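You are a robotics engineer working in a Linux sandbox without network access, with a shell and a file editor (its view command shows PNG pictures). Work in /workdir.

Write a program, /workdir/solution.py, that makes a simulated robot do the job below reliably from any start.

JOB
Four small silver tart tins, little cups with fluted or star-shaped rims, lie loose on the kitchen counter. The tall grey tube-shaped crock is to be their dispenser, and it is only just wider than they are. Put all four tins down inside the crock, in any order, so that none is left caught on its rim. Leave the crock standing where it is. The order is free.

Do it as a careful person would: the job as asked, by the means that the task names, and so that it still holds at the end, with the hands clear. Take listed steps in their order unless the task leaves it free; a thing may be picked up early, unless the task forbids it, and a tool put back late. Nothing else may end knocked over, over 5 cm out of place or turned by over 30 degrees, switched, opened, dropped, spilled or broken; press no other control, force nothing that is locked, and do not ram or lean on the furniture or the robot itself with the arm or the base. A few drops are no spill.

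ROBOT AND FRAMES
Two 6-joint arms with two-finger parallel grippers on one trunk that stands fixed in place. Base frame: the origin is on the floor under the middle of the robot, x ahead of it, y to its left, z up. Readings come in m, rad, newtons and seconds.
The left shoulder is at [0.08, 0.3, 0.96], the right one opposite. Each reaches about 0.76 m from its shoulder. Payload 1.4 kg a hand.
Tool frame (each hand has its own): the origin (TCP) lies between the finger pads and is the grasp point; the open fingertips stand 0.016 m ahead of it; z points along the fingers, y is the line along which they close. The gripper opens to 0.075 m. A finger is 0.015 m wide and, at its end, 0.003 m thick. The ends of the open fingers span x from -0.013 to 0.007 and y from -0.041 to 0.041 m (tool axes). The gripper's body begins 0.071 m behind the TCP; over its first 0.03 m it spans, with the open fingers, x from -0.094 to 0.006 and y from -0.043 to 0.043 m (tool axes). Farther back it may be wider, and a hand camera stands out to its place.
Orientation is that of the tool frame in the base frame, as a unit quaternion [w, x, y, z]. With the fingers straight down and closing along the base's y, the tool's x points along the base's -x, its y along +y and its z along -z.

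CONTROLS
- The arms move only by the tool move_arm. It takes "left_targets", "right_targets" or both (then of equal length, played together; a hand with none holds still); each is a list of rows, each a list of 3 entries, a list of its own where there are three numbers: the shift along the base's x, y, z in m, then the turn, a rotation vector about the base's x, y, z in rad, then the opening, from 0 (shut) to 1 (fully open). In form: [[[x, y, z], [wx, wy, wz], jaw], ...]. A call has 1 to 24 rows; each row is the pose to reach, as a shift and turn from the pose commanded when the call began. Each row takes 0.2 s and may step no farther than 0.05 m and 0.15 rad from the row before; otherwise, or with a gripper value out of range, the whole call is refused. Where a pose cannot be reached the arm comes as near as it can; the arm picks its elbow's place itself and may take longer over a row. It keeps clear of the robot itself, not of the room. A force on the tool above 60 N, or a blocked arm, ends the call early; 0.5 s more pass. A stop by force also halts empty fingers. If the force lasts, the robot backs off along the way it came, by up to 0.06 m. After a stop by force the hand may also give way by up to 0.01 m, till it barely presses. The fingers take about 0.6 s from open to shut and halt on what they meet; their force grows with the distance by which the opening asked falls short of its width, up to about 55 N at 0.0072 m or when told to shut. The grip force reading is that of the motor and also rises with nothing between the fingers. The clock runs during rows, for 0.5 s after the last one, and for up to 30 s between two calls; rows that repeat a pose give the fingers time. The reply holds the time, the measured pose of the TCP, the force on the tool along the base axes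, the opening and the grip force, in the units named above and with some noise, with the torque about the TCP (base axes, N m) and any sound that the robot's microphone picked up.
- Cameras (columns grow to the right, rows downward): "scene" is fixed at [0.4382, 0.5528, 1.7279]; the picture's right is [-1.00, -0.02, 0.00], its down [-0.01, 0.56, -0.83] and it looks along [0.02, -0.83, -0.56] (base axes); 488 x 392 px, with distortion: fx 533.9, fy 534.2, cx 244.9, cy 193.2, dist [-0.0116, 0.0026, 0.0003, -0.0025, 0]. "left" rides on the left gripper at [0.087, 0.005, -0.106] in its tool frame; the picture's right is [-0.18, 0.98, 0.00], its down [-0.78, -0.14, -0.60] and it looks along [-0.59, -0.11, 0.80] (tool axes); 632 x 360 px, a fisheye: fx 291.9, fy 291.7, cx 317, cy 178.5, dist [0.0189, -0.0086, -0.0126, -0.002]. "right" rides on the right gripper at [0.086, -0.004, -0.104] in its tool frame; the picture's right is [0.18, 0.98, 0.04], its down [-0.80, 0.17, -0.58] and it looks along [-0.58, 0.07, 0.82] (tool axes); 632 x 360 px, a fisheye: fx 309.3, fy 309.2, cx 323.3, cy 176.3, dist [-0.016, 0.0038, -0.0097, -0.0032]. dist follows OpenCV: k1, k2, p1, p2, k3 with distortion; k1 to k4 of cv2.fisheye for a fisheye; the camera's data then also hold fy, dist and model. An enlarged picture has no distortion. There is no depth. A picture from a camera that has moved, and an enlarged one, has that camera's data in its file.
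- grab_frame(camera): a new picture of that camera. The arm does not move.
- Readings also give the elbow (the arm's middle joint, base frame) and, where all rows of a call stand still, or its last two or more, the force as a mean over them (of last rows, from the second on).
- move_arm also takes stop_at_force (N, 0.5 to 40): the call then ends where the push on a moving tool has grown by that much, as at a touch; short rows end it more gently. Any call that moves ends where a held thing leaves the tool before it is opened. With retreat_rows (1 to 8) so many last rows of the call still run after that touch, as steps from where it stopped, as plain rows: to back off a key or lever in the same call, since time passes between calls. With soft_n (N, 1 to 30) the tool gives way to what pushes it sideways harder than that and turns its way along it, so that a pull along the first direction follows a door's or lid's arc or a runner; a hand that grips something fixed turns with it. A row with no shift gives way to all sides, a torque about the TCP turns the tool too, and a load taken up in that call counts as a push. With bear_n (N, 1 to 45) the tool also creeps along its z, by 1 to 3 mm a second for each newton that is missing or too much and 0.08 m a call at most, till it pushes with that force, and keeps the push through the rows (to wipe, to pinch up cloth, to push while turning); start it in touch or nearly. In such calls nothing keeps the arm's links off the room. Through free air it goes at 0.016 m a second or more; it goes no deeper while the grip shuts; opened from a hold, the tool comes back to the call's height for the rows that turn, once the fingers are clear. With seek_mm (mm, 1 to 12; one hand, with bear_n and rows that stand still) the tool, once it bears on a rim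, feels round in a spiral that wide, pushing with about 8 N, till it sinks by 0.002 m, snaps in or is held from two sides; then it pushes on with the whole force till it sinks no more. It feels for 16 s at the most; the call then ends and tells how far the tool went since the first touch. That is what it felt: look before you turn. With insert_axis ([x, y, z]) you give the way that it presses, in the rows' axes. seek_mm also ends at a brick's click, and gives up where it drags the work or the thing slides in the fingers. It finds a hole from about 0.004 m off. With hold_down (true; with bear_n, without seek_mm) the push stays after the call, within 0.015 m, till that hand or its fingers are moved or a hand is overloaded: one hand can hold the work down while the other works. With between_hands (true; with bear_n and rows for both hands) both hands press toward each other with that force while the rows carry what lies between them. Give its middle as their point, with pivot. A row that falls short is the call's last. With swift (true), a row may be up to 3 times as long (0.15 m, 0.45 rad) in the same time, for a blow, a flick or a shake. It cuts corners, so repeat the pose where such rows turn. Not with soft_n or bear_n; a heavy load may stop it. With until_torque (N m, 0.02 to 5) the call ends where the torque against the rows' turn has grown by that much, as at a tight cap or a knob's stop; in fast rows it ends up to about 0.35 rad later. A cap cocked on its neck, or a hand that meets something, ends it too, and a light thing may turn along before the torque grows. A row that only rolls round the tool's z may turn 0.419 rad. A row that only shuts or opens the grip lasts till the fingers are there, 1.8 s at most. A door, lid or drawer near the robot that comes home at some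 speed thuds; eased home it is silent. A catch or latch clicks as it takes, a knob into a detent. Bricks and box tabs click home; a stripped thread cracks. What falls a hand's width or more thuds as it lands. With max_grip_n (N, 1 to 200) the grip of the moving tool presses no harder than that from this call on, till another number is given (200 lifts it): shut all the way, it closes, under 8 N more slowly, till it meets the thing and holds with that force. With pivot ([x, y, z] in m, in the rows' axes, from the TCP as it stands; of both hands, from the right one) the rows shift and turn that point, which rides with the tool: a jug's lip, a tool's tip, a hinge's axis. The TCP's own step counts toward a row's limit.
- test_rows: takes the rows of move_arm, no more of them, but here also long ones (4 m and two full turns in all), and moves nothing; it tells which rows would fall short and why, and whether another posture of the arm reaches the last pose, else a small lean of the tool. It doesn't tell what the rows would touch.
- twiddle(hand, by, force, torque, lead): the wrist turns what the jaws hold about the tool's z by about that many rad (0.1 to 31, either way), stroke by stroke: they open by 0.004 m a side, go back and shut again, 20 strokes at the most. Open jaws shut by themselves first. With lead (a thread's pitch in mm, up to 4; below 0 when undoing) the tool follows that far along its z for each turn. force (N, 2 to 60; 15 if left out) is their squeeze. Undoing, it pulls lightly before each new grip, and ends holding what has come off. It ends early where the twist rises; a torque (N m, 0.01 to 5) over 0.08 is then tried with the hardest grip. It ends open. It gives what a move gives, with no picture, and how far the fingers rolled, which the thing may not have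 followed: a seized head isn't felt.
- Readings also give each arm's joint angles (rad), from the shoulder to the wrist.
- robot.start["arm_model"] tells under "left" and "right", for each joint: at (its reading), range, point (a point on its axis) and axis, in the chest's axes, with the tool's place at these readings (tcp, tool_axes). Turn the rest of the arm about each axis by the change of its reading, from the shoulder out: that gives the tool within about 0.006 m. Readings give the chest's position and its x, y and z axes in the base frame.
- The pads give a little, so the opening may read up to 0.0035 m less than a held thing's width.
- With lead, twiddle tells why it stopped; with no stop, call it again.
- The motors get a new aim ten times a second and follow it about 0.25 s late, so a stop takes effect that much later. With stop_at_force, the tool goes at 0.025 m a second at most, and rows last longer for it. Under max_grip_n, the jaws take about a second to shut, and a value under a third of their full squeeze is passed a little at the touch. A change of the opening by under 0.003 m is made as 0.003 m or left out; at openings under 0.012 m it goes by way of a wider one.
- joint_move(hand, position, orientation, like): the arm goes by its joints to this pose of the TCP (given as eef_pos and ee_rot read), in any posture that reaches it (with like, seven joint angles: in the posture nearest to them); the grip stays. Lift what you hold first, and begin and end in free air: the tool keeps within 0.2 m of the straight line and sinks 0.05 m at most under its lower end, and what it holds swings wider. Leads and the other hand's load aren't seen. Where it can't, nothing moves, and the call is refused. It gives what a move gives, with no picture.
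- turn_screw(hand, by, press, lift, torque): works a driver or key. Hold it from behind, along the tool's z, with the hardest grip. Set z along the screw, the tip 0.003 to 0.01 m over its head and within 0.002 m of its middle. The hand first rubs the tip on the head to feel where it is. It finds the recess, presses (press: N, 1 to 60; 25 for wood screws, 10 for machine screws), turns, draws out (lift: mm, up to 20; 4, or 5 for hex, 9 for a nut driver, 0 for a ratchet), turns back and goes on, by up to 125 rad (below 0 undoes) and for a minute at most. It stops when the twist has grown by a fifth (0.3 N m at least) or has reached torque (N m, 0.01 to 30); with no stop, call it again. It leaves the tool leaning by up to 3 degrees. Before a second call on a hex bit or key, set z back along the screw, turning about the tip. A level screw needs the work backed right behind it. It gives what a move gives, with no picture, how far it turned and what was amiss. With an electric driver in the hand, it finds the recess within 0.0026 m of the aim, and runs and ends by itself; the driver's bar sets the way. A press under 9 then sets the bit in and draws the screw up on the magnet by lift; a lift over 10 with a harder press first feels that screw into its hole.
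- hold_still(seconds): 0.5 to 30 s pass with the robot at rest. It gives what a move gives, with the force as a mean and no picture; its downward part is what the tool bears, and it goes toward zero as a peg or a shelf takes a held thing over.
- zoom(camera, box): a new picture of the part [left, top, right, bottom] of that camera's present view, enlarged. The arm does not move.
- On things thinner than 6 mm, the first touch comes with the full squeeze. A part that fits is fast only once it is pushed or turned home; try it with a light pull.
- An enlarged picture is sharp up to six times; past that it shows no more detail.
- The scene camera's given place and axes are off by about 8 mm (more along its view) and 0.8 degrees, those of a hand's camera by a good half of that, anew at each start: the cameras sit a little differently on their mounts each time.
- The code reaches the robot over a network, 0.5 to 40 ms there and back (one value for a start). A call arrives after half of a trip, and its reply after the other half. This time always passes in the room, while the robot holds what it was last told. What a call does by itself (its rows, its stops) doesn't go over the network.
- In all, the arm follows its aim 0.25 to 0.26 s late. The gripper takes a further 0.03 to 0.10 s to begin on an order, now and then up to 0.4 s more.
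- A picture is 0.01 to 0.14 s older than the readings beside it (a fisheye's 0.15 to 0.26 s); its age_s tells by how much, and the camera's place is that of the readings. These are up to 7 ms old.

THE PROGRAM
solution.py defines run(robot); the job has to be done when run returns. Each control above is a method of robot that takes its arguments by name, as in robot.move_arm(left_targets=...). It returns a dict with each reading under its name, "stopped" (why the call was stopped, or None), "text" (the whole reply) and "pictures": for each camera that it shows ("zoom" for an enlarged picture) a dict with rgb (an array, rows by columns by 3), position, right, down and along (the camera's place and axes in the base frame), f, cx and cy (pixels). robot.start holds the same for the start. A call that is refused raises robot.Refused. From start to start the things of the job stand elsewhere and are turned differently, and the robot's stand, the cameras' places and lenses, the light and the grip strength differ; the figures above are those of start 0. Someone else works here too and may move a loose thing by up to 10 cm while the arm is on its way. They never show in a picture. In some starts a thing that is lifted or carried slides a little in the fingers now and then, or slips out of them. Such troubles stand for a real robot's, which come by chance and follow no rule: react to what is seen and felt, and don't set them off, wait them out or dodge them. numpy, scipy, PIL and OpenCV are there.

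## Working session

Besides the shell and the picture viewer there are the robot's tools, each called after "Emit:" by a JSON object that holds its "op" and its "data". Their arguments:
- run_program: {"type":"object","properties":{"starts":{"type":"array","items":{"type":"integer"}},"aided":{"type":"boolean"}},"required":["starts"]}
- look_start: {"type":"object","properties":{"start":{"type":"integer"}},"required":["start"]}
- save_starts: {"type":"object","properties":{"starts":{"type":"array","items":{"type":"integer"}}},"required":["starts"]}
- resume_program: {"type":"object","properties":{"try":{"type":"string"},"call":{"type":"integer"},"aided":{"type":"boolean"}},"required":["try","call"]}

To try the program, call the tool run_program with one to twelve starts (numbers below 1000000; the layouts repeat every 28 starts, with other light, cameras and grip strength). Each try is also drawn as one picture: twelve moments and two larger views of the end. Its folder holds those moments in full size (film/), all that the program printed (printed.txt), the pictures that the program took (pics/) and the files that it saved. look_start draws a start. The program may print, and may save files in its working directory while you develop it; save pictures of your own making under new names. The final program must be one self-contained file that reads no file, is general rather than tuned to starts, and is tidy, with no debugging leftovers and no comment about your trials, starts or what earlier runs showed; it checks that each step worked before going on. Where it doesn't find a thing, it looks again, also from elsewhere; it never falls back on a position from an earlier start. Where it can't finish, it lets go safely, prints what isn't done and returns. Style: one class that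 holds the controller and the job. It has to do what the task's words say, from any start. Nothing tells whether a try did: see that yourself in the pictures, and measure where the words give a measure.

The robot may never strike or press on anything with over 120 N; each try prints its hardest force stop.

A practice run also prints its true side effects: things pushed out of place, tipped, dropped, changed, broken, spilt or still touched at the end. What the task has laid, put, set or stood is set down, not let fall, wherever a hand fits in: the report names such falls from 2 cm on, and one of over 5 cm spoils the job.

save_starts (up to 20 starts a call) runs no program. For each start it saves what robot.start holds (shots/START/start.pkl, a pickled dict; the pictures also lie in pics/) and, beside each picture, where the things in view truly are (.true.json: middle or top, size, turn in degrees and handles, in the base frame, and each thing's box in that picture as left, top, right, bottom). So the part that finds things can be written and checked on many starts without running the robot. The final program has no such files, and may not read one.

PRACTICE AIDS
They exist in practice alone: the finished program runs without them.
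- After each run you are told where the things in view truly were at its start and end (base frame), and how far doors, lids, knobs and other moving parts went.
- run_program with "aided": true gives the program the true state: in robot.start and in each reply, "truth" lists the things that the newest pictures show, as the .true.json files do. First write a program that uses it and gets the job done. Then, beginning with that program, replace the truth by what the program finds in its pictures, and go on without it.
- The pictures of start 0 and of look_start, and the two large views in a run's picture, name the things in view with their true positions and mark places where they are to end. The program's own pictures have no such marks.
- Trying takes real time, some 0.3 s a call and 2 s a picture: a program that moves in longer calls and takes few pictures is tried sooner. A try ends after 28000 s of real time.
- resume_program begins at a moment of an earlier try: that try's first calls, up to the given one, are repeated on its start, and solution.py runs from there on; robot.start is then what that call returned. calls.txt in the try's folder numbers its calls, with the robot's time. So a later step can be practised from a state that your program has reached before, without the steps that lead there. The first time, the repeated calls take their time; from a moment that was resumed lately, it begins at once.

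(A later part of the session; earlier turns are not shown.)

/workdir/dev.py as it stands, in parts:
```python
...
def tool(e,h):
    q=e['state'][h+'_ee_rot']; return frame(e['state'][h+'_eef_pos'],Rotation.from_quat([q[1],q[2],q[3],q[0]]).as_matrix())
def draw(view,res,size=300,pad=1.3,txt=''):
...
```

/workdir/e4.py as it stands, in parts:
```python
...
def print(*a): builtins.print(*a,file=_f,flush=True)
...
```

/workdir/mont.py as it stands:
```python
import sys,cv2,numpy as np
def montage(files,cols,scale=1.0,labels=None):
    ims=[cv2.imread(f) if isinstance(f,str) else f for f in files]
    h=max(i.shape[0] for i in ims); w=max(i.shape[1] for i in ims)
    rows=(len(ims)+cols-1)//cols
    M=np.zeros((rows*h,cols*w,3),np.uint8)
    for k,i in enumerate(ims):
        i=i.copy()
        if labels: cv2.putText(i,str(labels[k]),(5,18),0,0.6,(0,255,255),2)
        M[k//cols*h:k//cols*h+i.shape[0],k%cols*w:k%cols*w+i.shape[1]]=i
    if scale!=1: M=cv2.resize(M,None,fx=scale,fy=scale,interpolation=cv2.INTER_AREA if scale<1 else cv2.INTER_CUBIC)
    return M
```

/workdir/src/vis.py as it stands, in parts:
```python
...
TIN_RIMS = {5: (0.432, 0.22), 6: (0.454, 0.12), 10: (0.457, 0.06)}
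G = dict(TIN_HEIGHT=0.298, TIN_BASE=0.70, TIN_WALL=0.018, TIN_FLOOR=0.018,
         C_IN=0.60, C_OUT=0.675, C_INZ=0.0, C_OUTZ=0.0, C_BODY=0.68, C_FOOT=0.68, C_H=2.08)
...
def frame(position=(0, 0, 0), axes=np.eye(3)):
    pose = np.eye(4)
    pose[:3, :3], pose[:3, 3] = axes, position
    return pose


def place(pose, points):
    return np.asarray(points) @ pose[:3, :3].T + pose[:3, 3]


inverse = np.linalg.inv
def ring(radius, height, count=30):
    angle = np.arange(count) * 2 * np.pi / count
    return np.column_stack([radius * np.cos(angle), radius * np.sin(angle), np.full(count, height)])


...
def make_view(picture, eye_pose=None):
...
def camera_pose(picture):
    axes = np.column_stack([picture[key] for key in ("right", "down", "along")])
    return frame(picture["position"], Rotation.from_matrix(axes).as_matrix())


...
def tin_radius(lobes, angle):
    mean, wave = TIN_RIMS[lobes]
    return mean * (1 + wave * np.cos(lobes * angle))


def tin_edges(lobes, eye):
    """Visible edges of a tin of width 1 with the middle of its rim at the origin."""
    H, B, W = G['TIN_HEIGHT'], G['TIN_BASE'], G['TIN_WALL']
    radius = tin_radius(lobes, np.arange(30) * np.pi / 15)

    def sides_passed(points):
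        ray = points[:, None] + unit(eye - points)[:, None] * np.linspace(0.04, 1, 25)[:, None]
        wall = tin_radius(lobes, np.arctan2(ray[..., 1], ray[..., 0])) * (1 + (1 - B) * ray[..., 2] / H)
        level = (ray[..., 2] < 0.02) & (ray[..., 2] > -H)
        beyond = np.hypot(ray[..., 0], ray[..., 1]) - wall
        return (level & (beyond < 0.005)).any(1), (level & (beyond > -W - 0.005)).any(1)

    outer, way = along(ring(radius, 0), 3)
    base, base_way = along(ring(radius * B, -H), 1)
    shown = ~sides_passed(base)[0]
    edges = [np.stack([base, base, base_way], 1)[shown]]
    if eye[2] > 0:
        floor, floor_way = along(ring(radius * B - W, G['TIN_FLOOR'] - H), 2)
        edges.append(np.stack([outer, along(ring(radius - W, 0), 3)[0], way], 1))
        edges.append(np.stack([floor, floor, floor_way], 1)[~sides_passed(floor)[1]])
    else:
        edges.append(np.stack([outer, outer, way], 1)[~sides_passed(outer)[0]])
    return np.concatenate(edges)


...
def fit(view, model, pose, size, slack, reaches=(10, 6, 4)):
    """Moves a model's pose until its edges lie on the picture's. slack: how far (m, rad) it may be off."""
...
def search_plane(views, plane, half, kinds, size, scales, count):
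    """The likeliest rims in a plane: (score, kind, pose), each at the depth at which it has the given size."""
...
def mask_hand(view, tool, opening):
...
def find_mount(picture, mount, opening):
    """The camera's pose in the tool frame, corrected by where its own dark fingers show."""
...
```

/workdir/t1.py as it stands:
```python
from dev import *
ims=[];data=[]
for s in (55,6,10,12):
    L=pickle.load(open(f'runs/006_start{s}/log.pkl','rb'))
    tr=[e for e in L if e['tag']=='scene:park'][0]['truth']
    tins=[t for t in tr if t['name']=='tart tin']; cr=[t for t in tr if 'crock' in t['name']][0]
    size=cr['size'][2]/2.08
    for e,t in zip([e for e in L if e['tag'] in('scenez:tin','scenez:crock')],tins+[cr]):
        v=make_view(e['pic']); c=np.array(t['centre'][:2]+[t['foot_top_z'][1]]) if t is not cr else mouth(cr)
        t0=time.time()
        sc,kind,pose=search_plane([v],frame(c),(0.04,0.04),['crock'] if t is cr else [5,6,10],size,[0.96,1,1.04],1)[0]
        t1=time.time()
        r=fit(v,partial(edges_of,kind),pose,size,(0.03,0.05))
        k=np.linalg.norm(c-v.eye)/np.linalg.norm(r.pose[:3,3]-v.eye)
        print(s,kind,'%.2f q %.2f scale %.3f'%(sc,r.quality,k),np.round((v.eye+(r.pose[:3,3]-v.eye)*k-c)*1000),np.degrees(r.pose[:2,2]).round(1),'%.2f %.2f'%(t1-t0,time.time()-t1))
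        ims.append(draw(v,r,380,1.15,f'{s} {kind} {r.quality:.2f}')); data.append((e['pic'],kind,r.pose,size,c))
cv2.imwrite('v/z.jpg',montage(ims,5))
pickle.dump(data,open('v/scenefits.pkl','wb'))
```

View /workdir/v/z.jpg

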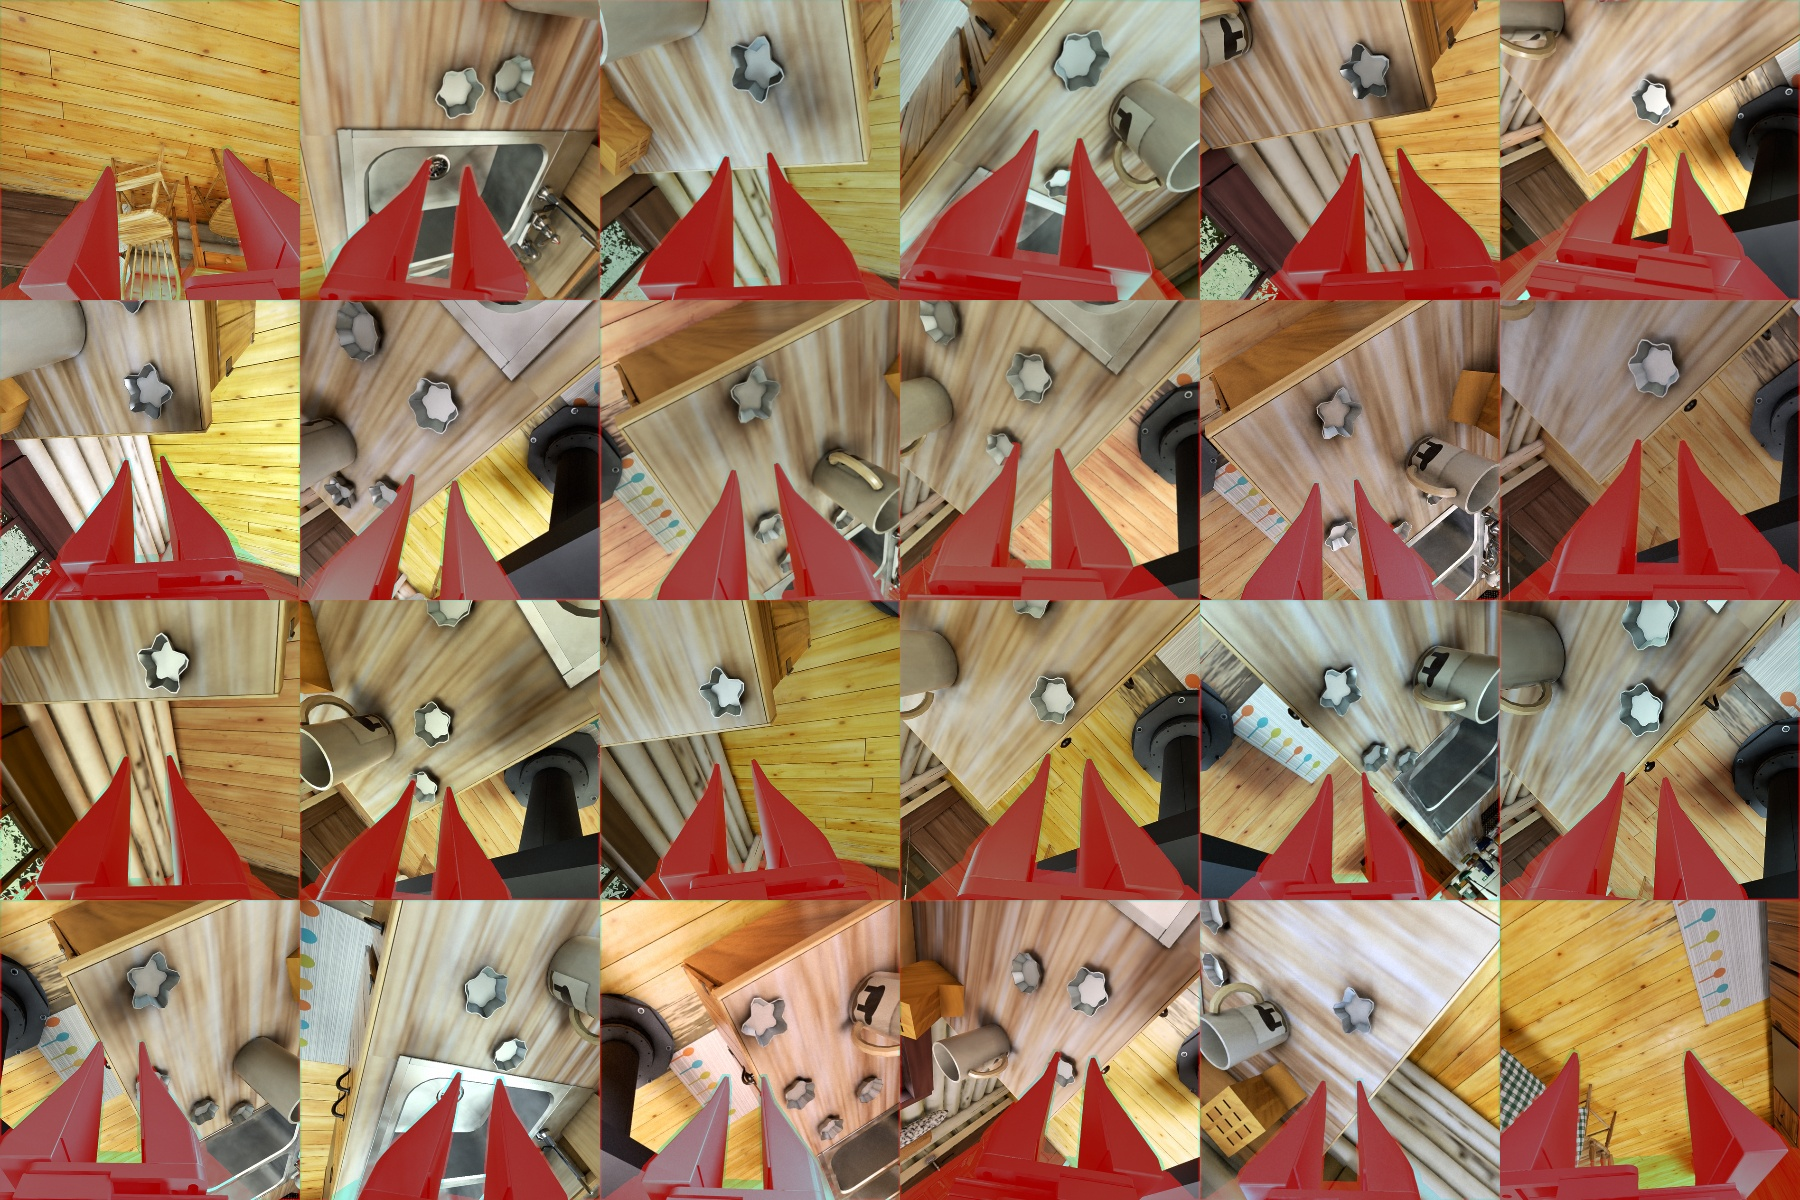

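```bash
cd /workdir && sed -i 's/^TIN_RIMS = .*/TIN_RIMS = {5: (0.466, 0.19), 6: (0.466, 0.12), 10: (0.466, 0.06)}/' src/vis.py && cat >> dev.py <<'E'
mounts=pickle.load(open('v/mounts.pkl','rb'))
S7=(0,1,2,3,4,5,7,8,9,11,13,20)
def hview(s,e):
    h=e['tag'].split('z')[0]; T=tool(e,h)
    v=make_view(e['pic'],T@mounts[s,h]); mask_hand(v,T,e['state'][h+'_opening']); v.tool=T; v.h=h
    return v
def crock_of(L): return [t for t in [e for e in L if e['tag']=='scene:park'][0]['truth'] if 'crock' in t['name']][0]
E
cat > t9.py <<'E'
from dev import *
ims=[];data=[]
for s in S7:
    L=pickle.load(open(f'runs/007_start{s}/log.pkl','rb')); size=crock_of(L)['size'][2]/2.08
    for i,e in enumerate(L):
        if re.search('z:(far|hover)',e['tag']):
            k=0 if 'far' in e['tag'] else k+1
            v=hview(s,e)
            aimp=place(v.tool,[0,0,(0.2,0.12,0.06,0.03,0.01)[k]])
            t=min([t for t in e['truth'] if t['name']=='tart tin'],key=lambda t:np.linalg.norm(t['centre']-aimp))
            c=np.array(t['centre'][:2]+[t['foot_top_z'][1]])
            sc,kind,pose=search_plane([v],frame(c),(0.03,0.03),[5,6,10],size,[0.9,0.95,1,1.05,1.1],1)[0]
            r=fit(v,partial(edges_of,kind),pose,size,(0.03,0.1),(12,8,5,4))
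            print(s,v.h,k,kind,'%.2f q %.2f sh %.2f'%(sc,r.quality,r.shown),np.round((r.pose[:3,3]-c)*1000),np.degrees(r.pose[:2,2]).round(1),'range %.3f'%(np.linalg.norm(r.pose[:3,3]-v.eye)/np.linalg.norm(c-v.eye)))
            if k==2: ims.append(draw(v,r,320,1.15,f'{s} {kind} {r.quality:.2f}'))
            data.append((s,i,k,kind,r.pose,size,c,r.quality))
cv2.imwrite('v/z.jpg',montage(ims,6))
pickle.dump(data,open('v/handfits.pkl','wb'))
E
python3 t9.py
```

```text
0 right 0 6 0.67 q 0.66 sh 1.00 [-1. -2.  3.] [0.2 5.7] range 0.995
0 right 1 6 0.67 q 0.59 sh 1.00 [ 2. -3. -0.] [-0.3  5.8] range 1.009
0 right 2 6 0.60 q 0.55 sh 0.93 [-1.  2. -1.] [0.3 1.3] range 0.996
0 right 3 6 0.57 q 0.56 sh 0.84 [ 0.  1. -1.] [1.2 1.4] range 1.002
0 right 4 6 0.52 q 0.59 sh 0.82 [1. 1. 0.] [1.4 1.4] range 0.997
1 left 0 5 0.61 q 0.59 sh 1.00 [-10.  -6. -13.] [-1.7  0.1] range 1.022
1 left 1 5 0.57 q 0.51 sh 1.00 [ -3.  -2. -15.] [0.3 0.9] range 1.042
1 left 2 5 0.52 q 0.55 sh 0.97 [ -2.  -0. -14.] [3.  0.2] range 1.050
1 left 3 5 0.39 q 0.53 sh 0.91 [ -1.   0. -13.] [3.2 0.5] range 1.054
1 left 4 5 0.30 q 0.55 sh 0.81 [ -1.   0. -12.] [3.6 0.6] range 1.045
1 right 0 6 0.62 q 0.56 sh 1.00 [3. 8. 6.] [-4.2 -4.1] range 0.989
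1 right 1 6 0.58 q 0.52 sh 1.00 [4. 7. 5.] [-4.6 -3.8] range 0.997
1 right 2 6 0.52 q 0.54 sh 0.94 [0. 7. 4.] [-2.1 -1.1] range 0.983
1 right 3 6 0.48 q 0.45 sh 0.86 [ 3.  8. -1.] [-5.6 -2.3] range 1.012
1 right 4 6 0.32 q 0.46 sh 0.81 [ 3.  5. -4.] [-5.8 -7. ] range 1.029
2 left 0 5 0.55 q 0.65 sh 1.00 [ 4. -1. -1.] [-4.2 -1. ] range 1.009
2 left 1 5 0.55 q 0.61 sh 1.00 [ 5. -0. -2.] [-4.1  0. ] range 1.018
2 left 2 5 0.53 q 0.52 sh 0.97 [ 5. -1. -3.] [-4.   0.4] range 1.028
2 left 3 5 0.45 q 0.51 sh 0.90 [ 4.  0. -2.] [-2.1  0.8] range 1.023
2 left 4 5 0.39 q 0.60 sh 0.81 [ 0. -1.  1.] [-0.3  1. ] range 0.996
2 right 0 6 0.59 q 0.63 sh 1.00 [-1. 19. 14.] [-2.8 -6.2] range 0.994
2 right 1 6 0.56 q 0.55 sh 1.00 [-1. 16. 10.] [-2.3 -6.4] range 1.005
2 right 2 6 0.44 q 0.55 sh 0.84 [-2. 15.  7.] [-3.8 -6.7] range 1.026
2 right 3 6 0.30 q 0.58 sh 0.73 [-2. 16.  7.] [-4.5 -8.3] range 1.041
2 right 4 6 0.34 q 0.31 sh 0.81 [-5.  4. -2.] [0.4 8.4] range 1.029
3 left 0 5 0.54 q 0.72 sh 1.00 [ -3.   2. -12.] [-2.  -1.3] range 1.029
3 left 1 5 0.54 q 0.61 sh 1.00 [  1.   2. -10.] [-1.1 -1.3] range 1.035
3 left 2 5 0.50 q 0.54 sh 0.96 [-19.  15.  -9.] [-0.5 -1.9] range 0.983
3 left 3 5 0.51 q 0.59 sh 1.00 [  5.   1. -14.] [ 1.3 -1.2] range 1.058
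3 left 4 5 0.50 q 0.55 sh 1.00 [  5.   1. -13.] [ 1.3 -1. ] range 1.058
3 right 0 6 0.65 q 0.66 sh 1.00 [5. 7. 8.] [-3.3 -3.3] range 0.993
3 right 1 6 0.62 q 0.60 sh 1.00 [5. 8. 7.] [-3.9 -3.6] range 1.004
3 right 2 6 0.51 q 0.56 sh 0.93 [3. 4. 6.] [-2.2 -0.6] range 0.997
3 right 3 6 0.42 q 0.49 sh 0.82 [5. 7. 3.] [-4. -4.] range 1.026
3 right 4 6 0.39 q 0.61 sh 0.77 [1. 5. 4.] [-1.8 -0.3] range 1.009
4 left 0 5 0.54 q 0.62 sh 1.00 [-2. -2. -1.] [-1.5  0.2] range 1.002
4 left 1 5 0.56 q 0.60 sh 1.00 [ 1. -2. -2.] [-1.9  0.5] range 1.012
4 left 2 5 0.51 q 0.51 sh 0.97 [ 3. -0. -5.] [-1.4  1. ] range 1.029
4 left 3 5 0.42 q 0.50 sh 0.85 [ 5. -1. -4.] [-1.8  1. ] range 1.037
4 left 4 5 0.43 q 0.58 sh 0.89 [ 3. -0. -3.] [ 0.8 -1.2] range 1.025
4 right 0 6 0.64 q 0.78 sh 1.00 [-2.  4.  2.] [-0.6 -4.4] range 0.998
4 right 1 6 0.59 q 0.68 sh 1.00 [-0.  3. -1.] [-0.9 -4.4] range 1.010
4 right 2 6 0.54 q 0.55 sh 0.96 [ 1.  3. -7.] [ 0.7 -3.8] range 1.038
4 right 3 6 0.44 q 0.54 sh 0.86 [ 2.  0. -5.] [ 0.4 -2. ] range 1.023
4 right 4 6 0.42 q 0.60 sh 0.88 [ 1. -1. -3.] [ 0.9 -1.8] range 1.011
5 left 0 5 0.53 q 0.63 sh 1.00 [-1. -3. -4.] [-0.6  1.8] range 1.014
5 left 1 5 0.51 q 0.64 sh 1.00 [ 2. -3. -3.] [-1.2  2.1] range 1.019
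5 left 2 5 0.45 q 0.57 sh 0.97 [ 3. -2. -3.] [1.2 0. ] range 1.021
5 left 3 5 0.38 q 0.59 sh 0.92 [ 2. -1. -3.] [ 0.9 -0.6] range 1.018
5 left 4 5 0.38 q 0.59 sh 0.88 [ 3. -0. -3.] [ 1.4 -0.4] range 1.022
5 right 0 6 0.66 q 0.74 sh 1.00 [-3. -1. -1.] [-0.4 -3.1] range 1.000
5 right 1 6 0.64 q 0.66 sh 1.00 [-2. -2. -4.] [-0.9 -2.9] range 1.007
5 right 2 6 0.57 q 0.54 sh 0.96 [-1. 33. -4.] [ 1.3 -3.8] range 1.138
5 right 3 6 0.48 q 0.56 sh 0.86 [ 0. -3. -6.] [ 0.1 -0.4] range 1.030
5 right 4 6 0.43 q 0.44 sh 0.84 [ 2. -6. -2.] [ 2.8 -5.2] range 0.994
7 left 0 5 0.63 q 0.63 sh 1.00 [-11.  -4. -16.] [-0.5 -0.5] range 1.027
7 left 1 5 0.60 q 0.59 sh 1.00 [ -5.   1. -22.] [0.2 1. ] range 1.060
7 left 2 5 0.55 q 0.53 sh 1.00 [ -0.  -0. -18.] [3.1 0.1] range 1.066
7 left 3 5 0.43 q 0.56 sh 0.94 [  2.   1. -15.] [ 4.1 -1.5] range 1.072
7 left 4 5 0.34 q 0.60 sh 0.86 [  1.   0. -14.] [ 4.4 -0.6] range 1.067
7 right 0 6 0.65 q 0.73 sh 1.00 [-2.  3.  1.] [-0.9 -3.7] range 1.002
7 right 1 6 0.60 q 0.61 sh 1.00 [-1. -1. -2.] [-1.3 -4. ] range 1.004
7 right 2 6 0.53 q 0.53 sh 0.95 [ 3. -1. -2.] [-0.7 -2.2] range 1.006
7 right 3 6 0.47 q 0.57 sh 0.86 [ 3.  2. -6.] [-1.3 -3. ] range 1.037
7 right 4 6 0.46 q 0.58 sh 0.83 [ 2.  0. -1.] [-0.5 -1.1] range 1.007
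8 left 0 5 0.64 q 0.72 sh 1.00 [ 1.  2. -1.] [-3.8 -2. ] range 1.006
8 left 1 5 0.63 q 0.63 sh 1.00 [ 3.  1. -1.] [-3.3 -0.5] range 1.010
8 left 2 5 0.56 q 0.53 sh 0.96 [ 2.  1. -3.] [-2.6 -0.9] range 1.020
8 left 3 5 0.51 q 0.56 sh 0.90 [ 2. -0. -2.] [-1.1  0.2] range 1.018
8 left 4 5 0.48 q 0.60 sh 0.85 [ 1. -0. -2.] [ 0.2 -1.5] range 1.012
8 right 0 6 0.64 q 0.76 sh 1.00 [-3. 13.  9.] [-1.7 -4.7] range 0.993
8 right 1 6 0.61 q 0.72 sh 1.00 [-2. 10.  6.] [-1.8 -5. ] range 1.000
8 right 2 6 0.46 q 0.57 sh 0.89 [-1.  8.  5.] [-1.8 -3.7] range 1.007
8 right 3 6 0.38 q 0.56 sh 0.80 [-1.  9.  4.] [-1.9 -6.9] range 1.020
8 right 4 6 0.33 q 0.55 sh 0.77 [-1.  6.  3.] [-1.4 -5.5] range 1.015
9 left 0 5 0.48 q 0.66 sh 1.00 [ -1.  18. -14.] [ 2.1 -1.3] range 1.012
9 left 1 5 0.50 q 0.59 sh 1.00 [  2.  16. -22.] [ 2.1 -1.2] range 1.041
9 left 2 5 0.52 q 0.55 sh 1.00 [  5.   8. -14.] [ 1.7 -1.4] range 1.033
9 left 3 5 0.30 q 0.53 sh 1.00 [  8.   6. -21.] [ 1.7 -1.2] range 1.072
9 left 4 5 0.37 q 0.51 sh 0.90 [  9.   5. -14.] [ 2.  -1.7] range 1.039
9 right 0 6 0.60 q 0.70 sh 1.00 [0. 1. 4.] [-1.6 -4. ] range 0.992
9 right 1 6 0.55 q 0.60 sh 1.00 [ 1. -0.  2.] [-2.1 -4.2] range 0.992
9 right 2 5 0.14 q 0.15 sh 1.00 [-17.   7.  -3.] [-1.8  4.6] range 1.000
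9 right 3 6 0.37 q 0.59 sh 0.80 [-0. -5.  1.] [-1.8 -4.2] range 0.979
9 right 4 6 0.39 q 0.60 sh 0.80 [ 0. -4.  2.] [-2.2 -4.3] range 0.981
11 left 0 5 0.61 q 0.68 sh 1.00 [  9. -13.  18.] [-5.6  2.8] range 0.975
11 left 1 5 0.56 q 0.59 sh 1.00 [  6. -12.  17.] [-5.4  2.6] range 0.977
11 left 2 5 0.38 q 0.51 sh 0.89 [  2. -10.  12.] [-6.3  3.1] range 0.988
11 left 3 5 0.26 q 0.30 sh 0.84 [  2. -26. -19.] [-3.1 -2.9] range 1.190
11 left 4 6 0.26 q 0.26 sh 0.88 [ -4. -19. -19.] [-5.7 -0.9] range 1.147
11 right 0 6 0.64 q 0.67 sh 1.00 [-5.  8. -7.] [-1.8  0.1] range 1.009
11 right 1 6 0.62 q 0.65 sh 1.00 [ 1.  2. -8.] [-3.  -0.6] range 1.026
11 right 2 6 0.57 q 0.65 sh 0.95 [-1.  1. -6.] [ 0.4 -0.7] range 1.017
11 right 3 6 0.53 q 0.67 sh 0.87 [-0.  0. -7.] [ 0.6 -0.7] range 1.028
11 right 4 6 0.52 q 0.68 sh 0.84 [-1. -0. -6.] [1.3 0. ] range 1.023
13 left 0 5 0.65 q 0.63 sh 1.00 [  2. -14.  10.] [-2.9  5.1] range 0.994
13 left 1 5 0.61 q 0.58 sh 1.00 [  1. -11.   8.] [-1.4  5.7] range 0.998
13 left 2 5 0.54 q 0.49 sh 0.92 [-1. -7.  8.] [-2.   4.1] range 0.992
13 left 3 5 0.45 q 0.56 sh 0.81 [ -1. -10.  -0.] [-5.2  6.9] range 1.047
13 left 4 5 0.43 q 0.58 sh 0.77 [ -0. -11.  -1.] [-4.7  7.4] range 1.055
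13 right 0 6 0.56 q 0.71 sh 1.00 [-12.  -1. -18.] [ 2.7 -3.1] range 1.038
13 right 1 6 0.55 q 0.65 sh 1.00 [ -5.  -3. -18.] [ 1.9 -3.4] range 1.048
13 right 2 6 0.51 q 0.53 sh 0.96 [ -0.  -4. -15.] [ 3.1 -3.1] range 1.053
13 right 3 6 0.44 q 0.52 sh 0.95 [  2.  -4. -17.] [ 2.  -1.8] range 1.072
13 right 4 6 0.41 q 0.58 sh 0.91 [  2.  -4. -15.] [ 3.8 -0.4] range 1.059
20 left 0 5 0.57 q 0.69 sh 1.00 [ -7.   1. -13.] [-1.4 -2.3] range 1.025
20 left 1 5 0.58 q 0.61 sh 1.00 [ -3.  -0. -12.] [-1.6 -2. ] range 1.030
20 left 2 5 0.50 q 0.56 sh 0.98 [ -0.  -1. -12.] [-1.4 -1.8] range 1.043
20 left 3 5 0.48 q 0.51 sh 0.88 [  2.  -1. -13.] [-1.  -1.7] range 1.058
20 left 4 5 0.46 q 0.60 sh 0.83 [ -1.  -1. -10.] [ 2.  -1.6] range 1.034
```

View /workdir/v/z.jpg

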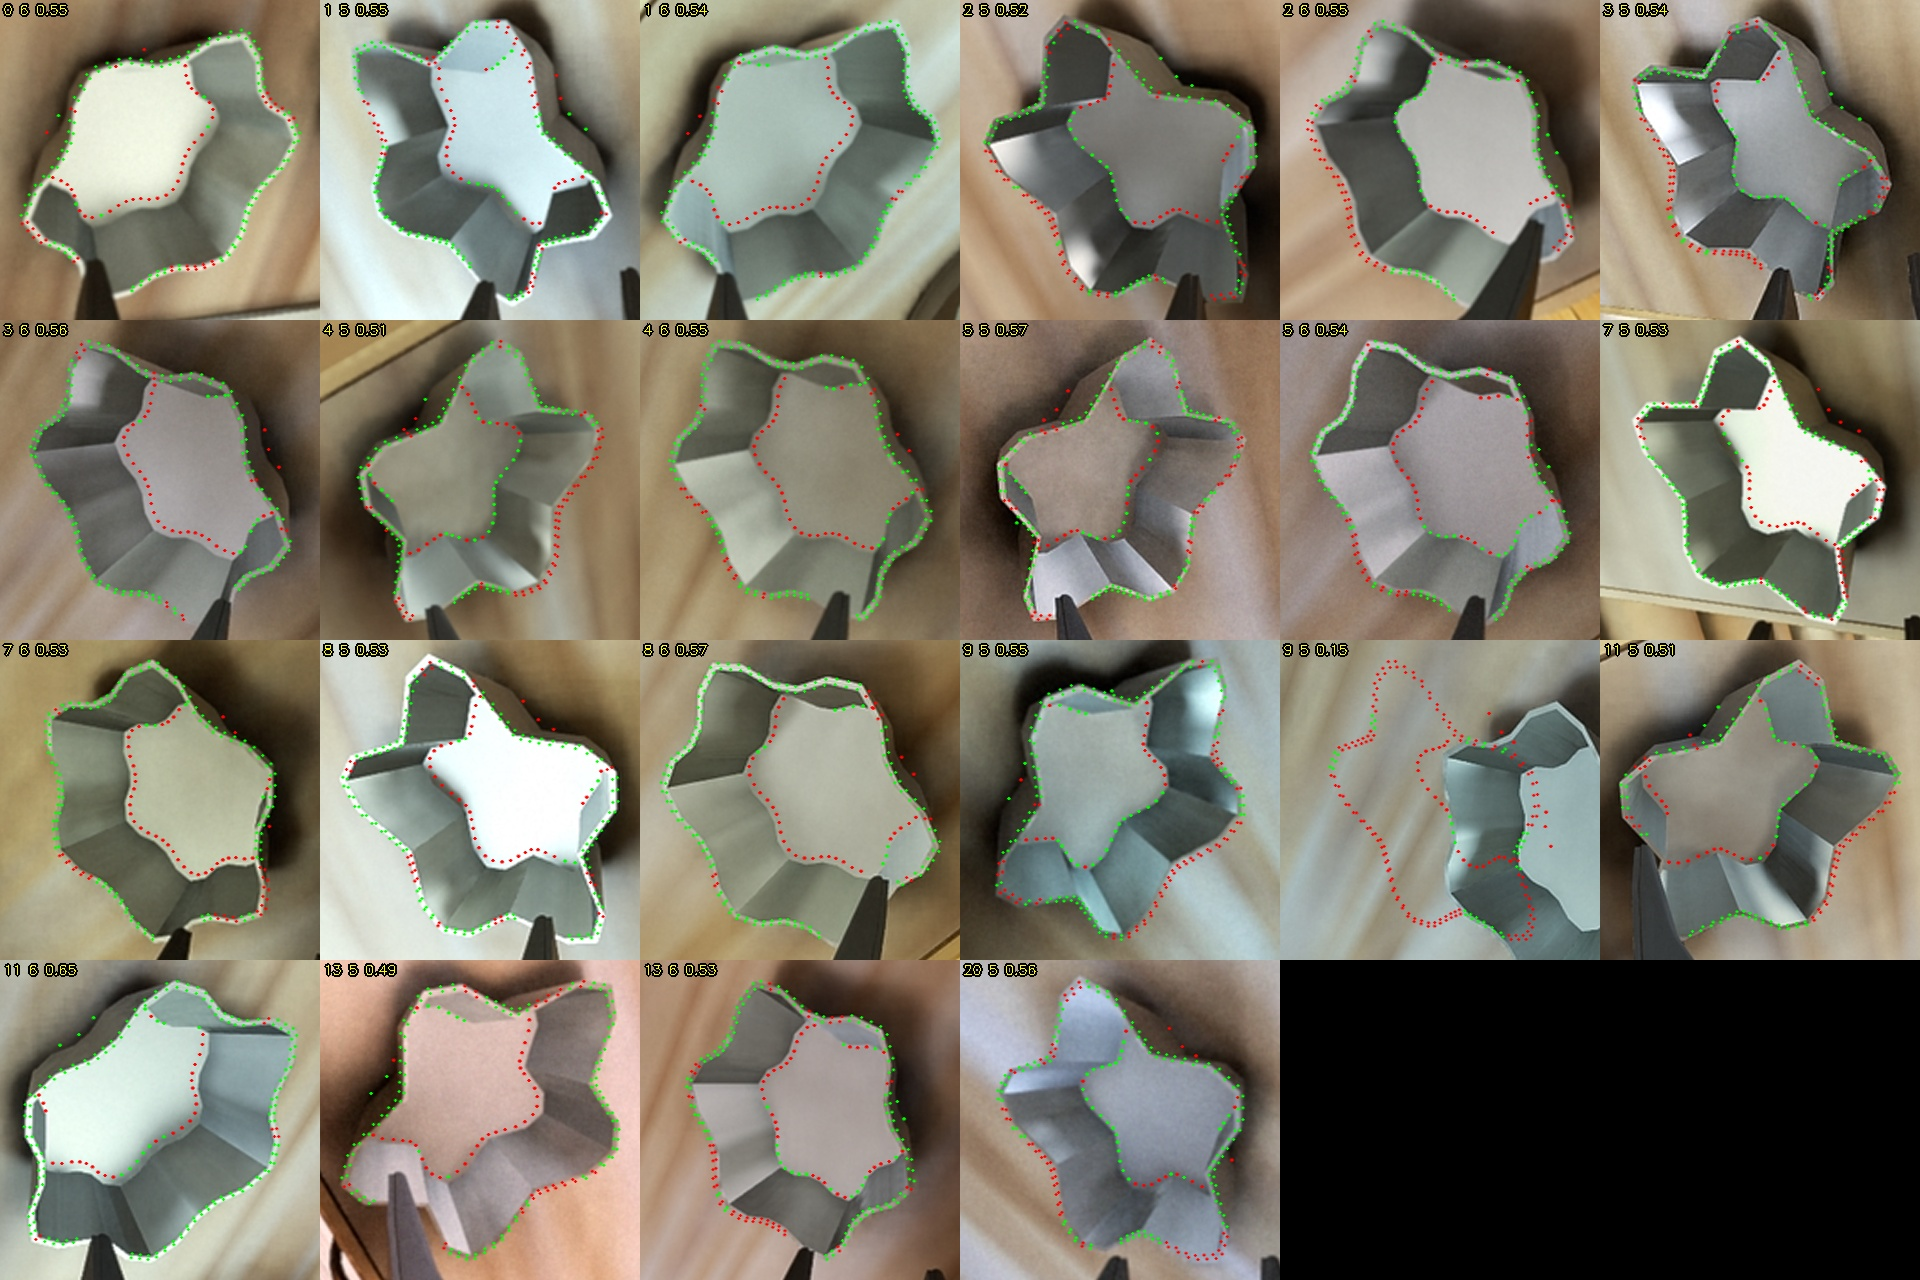

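```bash
cd /workdir && python3 - <<'E'
s=open('src/vis.py').read()
s=s.replace("ring(radius * B - W, G['TIN_FLOOR'] - H)","ring(radius * G['FR'] - G['FW'], -G['FZ'])").replace("ring(radius - W, 0)","ring(radius * G['IR'] - G['IW'], 0)")
s=s.replace("TIN_FLOOR=0.018,","FR=0.72, FW=0.0, FZ=0.28, IR=1.0, IW=0.018, W5=0.19, W6=0.12, W10=0.06, R5=0.466, R6=0.466, R10=0.466,").replace("mean, wave = TIN_RIMS[lobes]","mean, wave = G['R%d'%lobes], G['W%d'%lobes]")
open('src/vis.py','w').write(s)
E
cat > t10.py <<'E'
from dev import *
# gather close views incl. runs 006 (for the 10-fluted tins)
V=[]
for run,S in(('007',S7),('006',(55,6,10,12))):
  for s in S:
    L=pickle.load(open(f'runs/{run}_start{s}/log.pkl','rb')); size=crock_of(L)['size'][2]/2.08
    for i,e in enumerate(L):
        if re.search('z:(far|hover)',e['tag']):
            k=0 if 'far' in e['tag'] else k+1
            h=e['tag'].split('z')[0]
            if (s,h) not in mounts: mounts[s,h]=find_mount(e['pic'],inverse(tool(e,h))@camera_pose(e['pic']),e['state'][h+'_opening'])[0]
            if k>2 or (run=='007' and k==0): continue
            v=hview(s,e); aimp=place(v.tool,[0,0,(0.2,0.12,0.06,0.03,0.01)[k]])
            t=min([t for t in e['truth'] if t['name']=='tart tin'],key=lambda t:np.linalg.norm(t['centre']-aimp))
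            c=np.array(t['centre'][:2]+[t['foot_top_z'][1]])
            sc,kind,pose=search_plane([v],frame(c),(0.03,0.03),[5,6,10],size,[0.9,0.95,1,1.05,1.1],1)[0]
            if run=='006' and kind!=10: continue
            r=fit(v,partial(edges_of,kind),pose,size,(0.03,0.2),(12,8,5,4))
            if r.quality>0.45:
                del v.tone; V.append([v,kind,r.pose,size])
pickle.dump(mounts,open('v/mounts.pkl','wb'))
print(len(V),[sum(x[1]==k for x in V) for k in(5,6,10)])
G=vis.G
def score(keep=False,kinds=(5,6,10)):
    q=[]
    for x in V:
        if x[1] in kinds:
            r=fit(x[0],partial(edges_of,x[1]),x[2],x[3],(0.03,0.2),(6,4)); q.append(r.quality)
            if keep: x[2]=r.pose
    return np.mean(q)
print(score(True))
dirs=[{'FR':.01},{'FZ':.01},{'W5':.005},{'W6':.005},{'W10':.005},{'IW':.002},{'IR':-.02,'IW':-.0093},{'FR':.04,'FW':.0186},{'TIN_BASE':.02},{'TIN_HEIGHT':.01}]
for it in range(3):
    for d in dirs:
        k0=list(d)[0]; kinds=(int(k0[1:]),) if k0[0]=='W' else (5,6,10)
        g0=dict(G); xs=np.arange(-2,3)*(1.5,0.7,0.5)[it]; q=[]
        for x in xs:
            for k in d: G[k]=g0[k]+x*d[k]
            q.append(score(False,kinds))
        for k in d: G[k]=g0[k]+xs[np.argmax(q)]*d[k]
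        score(True,kinds)
        print({k:round(float(G[k]),4) for k in d},np.round(q,3),flush=True)
E
time python3 t10.py
```

```text
55 [22, 21, 12]
0.7280997347863396
{'FR': 0.75} [0.683 0.712 0.728 0.732 0.739]
{'FZ': 0.31} [0.625 0.696 0.74  0.743 0.756]
{'W5': 0.1975} [0.618 0.667 0.705 0.726 0.721]
{'W6': 0.1125} [0.773 0.789 0.775 0.723 0.658]
{'W10': 0.06} [0.794 0.817 0.818 0.791 0.749]
{'IW': 0.024} [0.749 0.758 0.77  0.781 0.787]
{'IR': 1.0, 'IW': 0.024} [0.777 0.784 0.788 0.787 0.782]
{'FR': 0.75, 'FW': 0.0} [0.779 0.785 0.787 0.786 0.784]
{'TIN_BASE': 0.64} [0.809 0.798 0.788 0.727 0.697]
{'TIN_HEIGHT': 0.298} [0.781 0.8   0.81  0.803 0.796]
{'FR': 0.736} [0.81 0.81 0.81 0.81 0.81]
{'FZ': 0.296} [0.81  0.81  0.81  0.807 0.802]
{'W5': 0.1975} [0.761 0.768 0.78  0.777 0.767]
{'W6': 0.1125} [0.794 0.815 0.82  0.816 0.8  ]
{'W10': 0.0565} [0.841 0.85  0.848 0.835 0.823]
{'IW': 0.0254} [0.799 0.805 0.809 0.812 0.811]
{'IR': 1.0, 'IW': 0.0254} [0.811 0.812 0.813 0.813 0.811]
{'FR': 0.68, 'FW': -0.026} [0.813 0.813 0.813 0.813 0.813]
{'TIN_BASE': 0.64} [0.809 0.811 0.813 0.811 0.798]
{'TIN_HEIGHT': 0.298} [0.807 0.812 0.813 0.81  0.808]
{'FR': 0.67} [0.814 0.814 0.814 0.814 0.814]
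{'FZ': 0.291} [0.812 0.814 0.814 0.814 0.814]
{'W5': 0.1975} [0.77  0.781 0.786 0.783 0.776]
{'W6': 0.1125} [0.809 0.819 0.823 0.821 0.814]
{'W10': 0.059} [0.838 0.844 0.846 0.851 0.844]
{'IW': 0.0254} [0.807 0.81  0.814 0.813 0.813]
{'IR': 0.99, 'IW': 0.0207} [0.812 0.813 0.812 0.814 0.813]
{'FR': 0.63, 'FW': -0.0446} [0.813 0.813 0.813 0.813 0.812]
{'TIN_BASE': 0.64} [0.81  0.811 0.813 0.804 0.78 ]
{'TIN_HEIGHT': 0.298} [0.81  0.812 0.813 0.806 0.798]
real	0m48.964s
user	0m48.393s
sys	0m0.600s
```

```bash
cd /workdir && sed -i 's/FR=0.72, FW=0.0, FZ=0.28, IR=1.0, IW=0.018, W5=0.19, W6=0.12, W10=0.06,/FR=0.735, FW=0.0, FZ=0.29, IR=1.0, IW=0.025, W5=0.198, W6=0.113, W10=0.058,/' src/vis.py && python3 t1.py && python3 t9.py > v/t9.txt; awk '{print}' v/t9.txt | awk '$3<=2' | cut -c1-90 | head -64
```

```text
55 6 0.65 q 0.73 scale 1.008 [-2. -3.  3.] [0.3 0.4] 0.16 0.01
55 10 0.67 q 0.87 scale 1.010 [-3. -3.  3.] [0.4 0.9] 0.16 0.01
55 5 0.58 q 0.81 scale 1.008 [-3. -6.  4.] [0.7 0.7] 0.17 0.00
55 6 0.59 q 0.83 scale 1.009 [-2. -4.  3.] [0.4 0.8] 0.17 0.00
55 crock 0.61 q 0.73 scale 0.998 [-4. -5.  4.] [0.7 2.4] 0.01 0.01
6 6 0.61 q 0.81 scale 1.025 [ 0. -9. -4.] [-0.9  0. ] 0.16 0.01
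6 10 0.62 q 0.80 scale 1.027 [ 1. -9. -4.] [-1.2 -0.1] 0.17 0.01
6 5 0.56 q 0.78 scale 1.015 [ 1. -7. -6.] [-0.7 -1.3] 0.16 0.01
6 6 0.55 q 0.74 scale 1.018 [ 1. -8. -5.] [-0.7 -0.4] 0.16 0.01
6 crock 0.55 q 0.69 scale 1.003 [ 3. -7. -4.] [-2.  -1.8] 0.01 0.01
10 6 0.61 q 0.84 scale 0.999 [ 9. -4. -4.] [-0.2 -1.2] 0.17 0.01
10 10 0.65 q 0.80 scale 1.004 [ 7. -5. -3.] [-0.7 -0.9] 0.17 0.00
10 5 0.53 q 0.69 scale 1.001 [13. -4. -8.] [ 0.2 -1.4] 0.17 0.01
10 6 0.56 q 0.73 scale 1.001 [11. -4. -6.] [-0.6 -1.4] 0.18 0.01
10 crock 0.70 q 0.71 scale 0.997 [ 9. -5. -5.] [-0.5 -1.1] 0.01 0.01
12 6 0.59 q 0.73 scale 1.015 [-8. -9. 12.] [0.6 2.2] 0.18 0.01
12 10 0.30 q 0.44 scale 1.020 [-8. -9. 11.] [0.4 0.7] 0.17 0.01
12 5 0.62 q 0.76 scale 1.014 [-10.  -9.  10.] [1.6 2.1] 0.18 0.01
12 6 0.66 q 0.72 scale 1.006 [-8. -9. 12.] [1.1 2.3] 0.18 0.01
12 crock 0.65 q 0.68 scale 1.014 [-9. -8.  9.] [0.2 2.2] 0.01 0.01
0 right 0 6 0.68 q 0.86 sh 1.00 [-2.  0.  5.] [0.6 2.6] range 0.985
0 right 1 6 0.67 q 0.85 sh 1.00 [ 1. -1.  3.] [0.2 3.5] range 0.994
0 right 2 6 0.60 q 0.72 sh 0.92 [-1.  0. -2.] [0.4 3.3] range 1.008
1 left 0 5 0.60 q 0.67 sh 1.00 [-11.  -6. -12.] [0.7 0.1] range 1.015
1 left 1 5 0.57 q 0.65 sh 1.00 [ -6.  -2. -12.] [1.8 0.7] range 1.025
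1 left 2 5 0.52 q 0.64 sh 0.96 [ -4.  -1. -12.] [3.2 1. ] range 1.033
1 right 0 6 0.62 q 0.81 sh 1.00 [3. 8. 6.] [-3.3 -1.9] range 0.988
1 right 1 6 0.58 q 0.72 sh 1.00 [3. 7. 6.] [-4.4 -1.9] range 0.987
1 right 2 6 0.52 q 0.69 sh 0.93 [-0.  8.  5.] [-2.4 -0.9] range 0.978
2 left 0 5 0.56 q 0.75 sh 1.00 [ 2. -2.  2.] [-2.3  0.1] range 0.998
2 left 1 5 0.55 q 0.76 sh 1.00 [ 3. -1.  0.] [-2.   0.1] range 1.007
2 left 2 5 0.53 q 0.73 sh 0.96 [ 3. -2. -1.] [-1.3  0.4] range 1.008
2 right 0 6 0.58 q 0.78 sh 1.00 [-1. 18. 15.] [-2.3 -4. ] range 0.990
2 right 1 6 0.56 q 0.75 sh 1.00 [-1. 15. 10.] [-2.4 -4.5] range 1.003
2 right 2 6 0.44 q 0.73 sh 0.85 [-2. 13. 10.] [-2.6 -4.1] range 1.009
3 left 0 5 0.53 q 0.78 sh 1.00 [-5.  2. -9.] [ 0.  -0.6] range 1.017
3 left 1 5 0.54 q 0.78 sh 1.00 [-1.  1. -8.] [ 0.6 -1.1] range 1.023
3 left 2 5 0.50 q 0.74 sh 0.96 [-20.  14.  -8.] [ 1.1 -1.1] range 0.975
3 right 0 6 0.66 q 0.82 sh 1.00 [4. 6. 9.] [-2.3 -1.2] range 0.989
3 right 1 6 0.63 q 0.79 sh 1.00 [5. 7. 8.] [-2.8 -1.7] range 0.997
3 right 2 6 0.52 q 0.72 sh 0.92 [3. 4. 6.] [-2.4 -1.2] range 0.996
4 left 0 5 0.55 q 0.67 sh 1.00 [-3. -1.  2.] [ 0.4 -1.4] range 0.991
4 left 1 5 0.56 q 0.68 sh 1.00 [ 0. -1. -1.] [ 0.2 -0.3] range 1.008
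4 left 2 5 0.50 q 0.65 sh 0.96 [ 3.  0. -5.] [ 0. -1.] range 1.027
4 right 0 6 0.64 q 0.83 sh 1.00 [-2.  3.  4.] [ 0.2 -2.7] range 0.993
4 right 1 6 0.60 q 0.75 sh 1.00 [-1.  3. -0.] [-0.3 -2.7] range 1.005
4 right 2 6 0.54 q 0.77 sh 0.95 [ 1.  2. -5.] [ 0.9 -2.4] range 1.028
5 left 0 5 0.53 q 0.74 sh 1.00 [-2. -1.  0.] [ 1.8 -0.2] range 0.998
5 left 1 5 0.51 q 0.74 sh 1.00 [ 1. -2. -2.] [0.3 0.4] range 1.011
5 left 2 5 0.45 q 0.69 sh 0.96 [ 3. -2. -3.] [0.1 0.1] range 1.020
5 right 0 6 0.66 q 0.81 sh 1.00 [-3. -2.  1.] [ 0.  -1.3] range 0.994
5 right 1 6 0.64 q 0.76 sh 1.00 [-2. -3. -4.] [-0.2 -2.5] range 1.005
5 right 2 6 0.57 q 0.79 sh 0.95 [-1. 32. -3.] [ 1.1 -1.8] range 1.129
7 left 0 5 0.63 q 0.81 sh 1.00 [-11.  -5. -15.] [1.4 0.1] range 1.023
7 left 1 5 0.60 q 0.73 sh 1.00 [ -7.  -1. -19.] [ 1.7 -0.4] range 1.044
7 left 2 5 0.55 q 0.68 sh 1.00 [ -1.  -1. -16.] [3. 0.] range 1.054
7 right 0 6 0.65 q 0.87 sh 1.00 [-3.  2.  3.] [-0.3 -1.4] range 0.992
7 right 1 6 0.61 q 0.82 sh 1.00 [-1. -2.  1.] [-0.6 -1.4] range 0.991
7 right 2 6 0.54 q 0.73 sh 0.94 [ 3. -2. -1.] [-0.  -1.6] range 1.001
8 left 0 5 0.64 q 0.78 sh 1.00 [-0.  1.  2.] [-1.9 -0.7] range 0.996
8 left 1 5 0.62 q 0.78 sh 1.00 [2. 0. 1.] [-1.9 -1.1] range 1.001
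8 left 2 5 0.55 q 0.75 sh 0.95 [ 0. -1. -1.] [-1.  -1.5] range 1.002
8 right 0 6 0.64 q 0.90 sh 1.00 [-4. 11. 11.] [-0.9 -2.4] range 0.984
8 right 1 6 0.61 q 0.88 sh 1.00 [-2.  9.  8.] [-1.1 -3.2] range 0.993
8 right 2 6 0.46 q 0.83 sh 0.87 [-1.  8.  6.] [-0.5 -2.9] range 1.000
9 left 0 5 0.48 q 0.72 sh 1.00 [ -2.  19. -13.] [ 3.  -3.5] range 1.007
9 left 1 5 0.50 q 0.71 sh 1.00 [  2.  16. -22.] [ 2.5 -3.2] range 1.040
9 left 2 5 0.51 q 0.70 sh 1.00 [  5.   9. -13.] [ 1.4 -3.4] range 1.025
9 right 0 6 0.60 q 0.88 sh 1.00 [-0. -0.  6.] [-0.5 -1.6] range 0.982
9 right 1 6 0.56 q 0.81 sh 1.00 [-0. -2.  4.] [-1.1 -2.3] range 0.981
9 right 2 5 0.14 q 0.16 sh 1.00 [-28.   2.  10.] [-4.3  0.4] range 0.926
11 left 0 5 0.62 q 0.78 sh 1.00 [  8. -12.  19.] [-4.1  0.6] range 0.969
11 left 1 5 0.57 q 0.76 sh 1.00 [  5. -11.  18.] [-4.7  1.6] range 0.972
11 left 2 5 0.39 q 0.76 sh 0.85 [ 1. -9. 14.] [-4.1  1.8] range 0.974
11 right 0 6 0.64 q 0.85 sh 1.00 [-7.  8. -4.] [0.7 0. ] range 0.998
11 right 1 6 0.62 q 0.78 sh 1.00 [-2.  3. -4.] [-0.9  0.1] range 1.008
11 right 2 6 0.57 q 0.80 sh 0.94 [-1.  1. -5.] [-0.1  0.1] range 1.013
13 left 0 5 0.65 q 0.78 sh 1.00 [  1. -12.  12.] [-1.9  3. ] range 0.986
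13 left 1 5 0.61 q 0.79 sh 1.00 [ -0. -10.  10.] [-2.3  3.5] range 0.989
13 left 2 5 0.53 q 0.73 sh 0.91 [-1. -7.  8.] [-2.8  3.5] range 0.991
13 right 0 6 0.56 q 0.86 sh 1.00 [-13.  -2. -16.] [ 3.  -0.8] range 1.034
13 right 1 6 0.55 q 0.80 sh 1.00 [ -5.  -4. -16.] [ 2.7 -1. ] range 1.039
13 right 2 6 0.51 q 0.77 sh 0.95 [ -1.  -4. -14.] [ 3.3 -0.8] range 1.048
20 left 0 5 0.57 q 0.77 sh 1.00 [-9.  0. -9.] [ 0.8 -1.1] range 1.009
```

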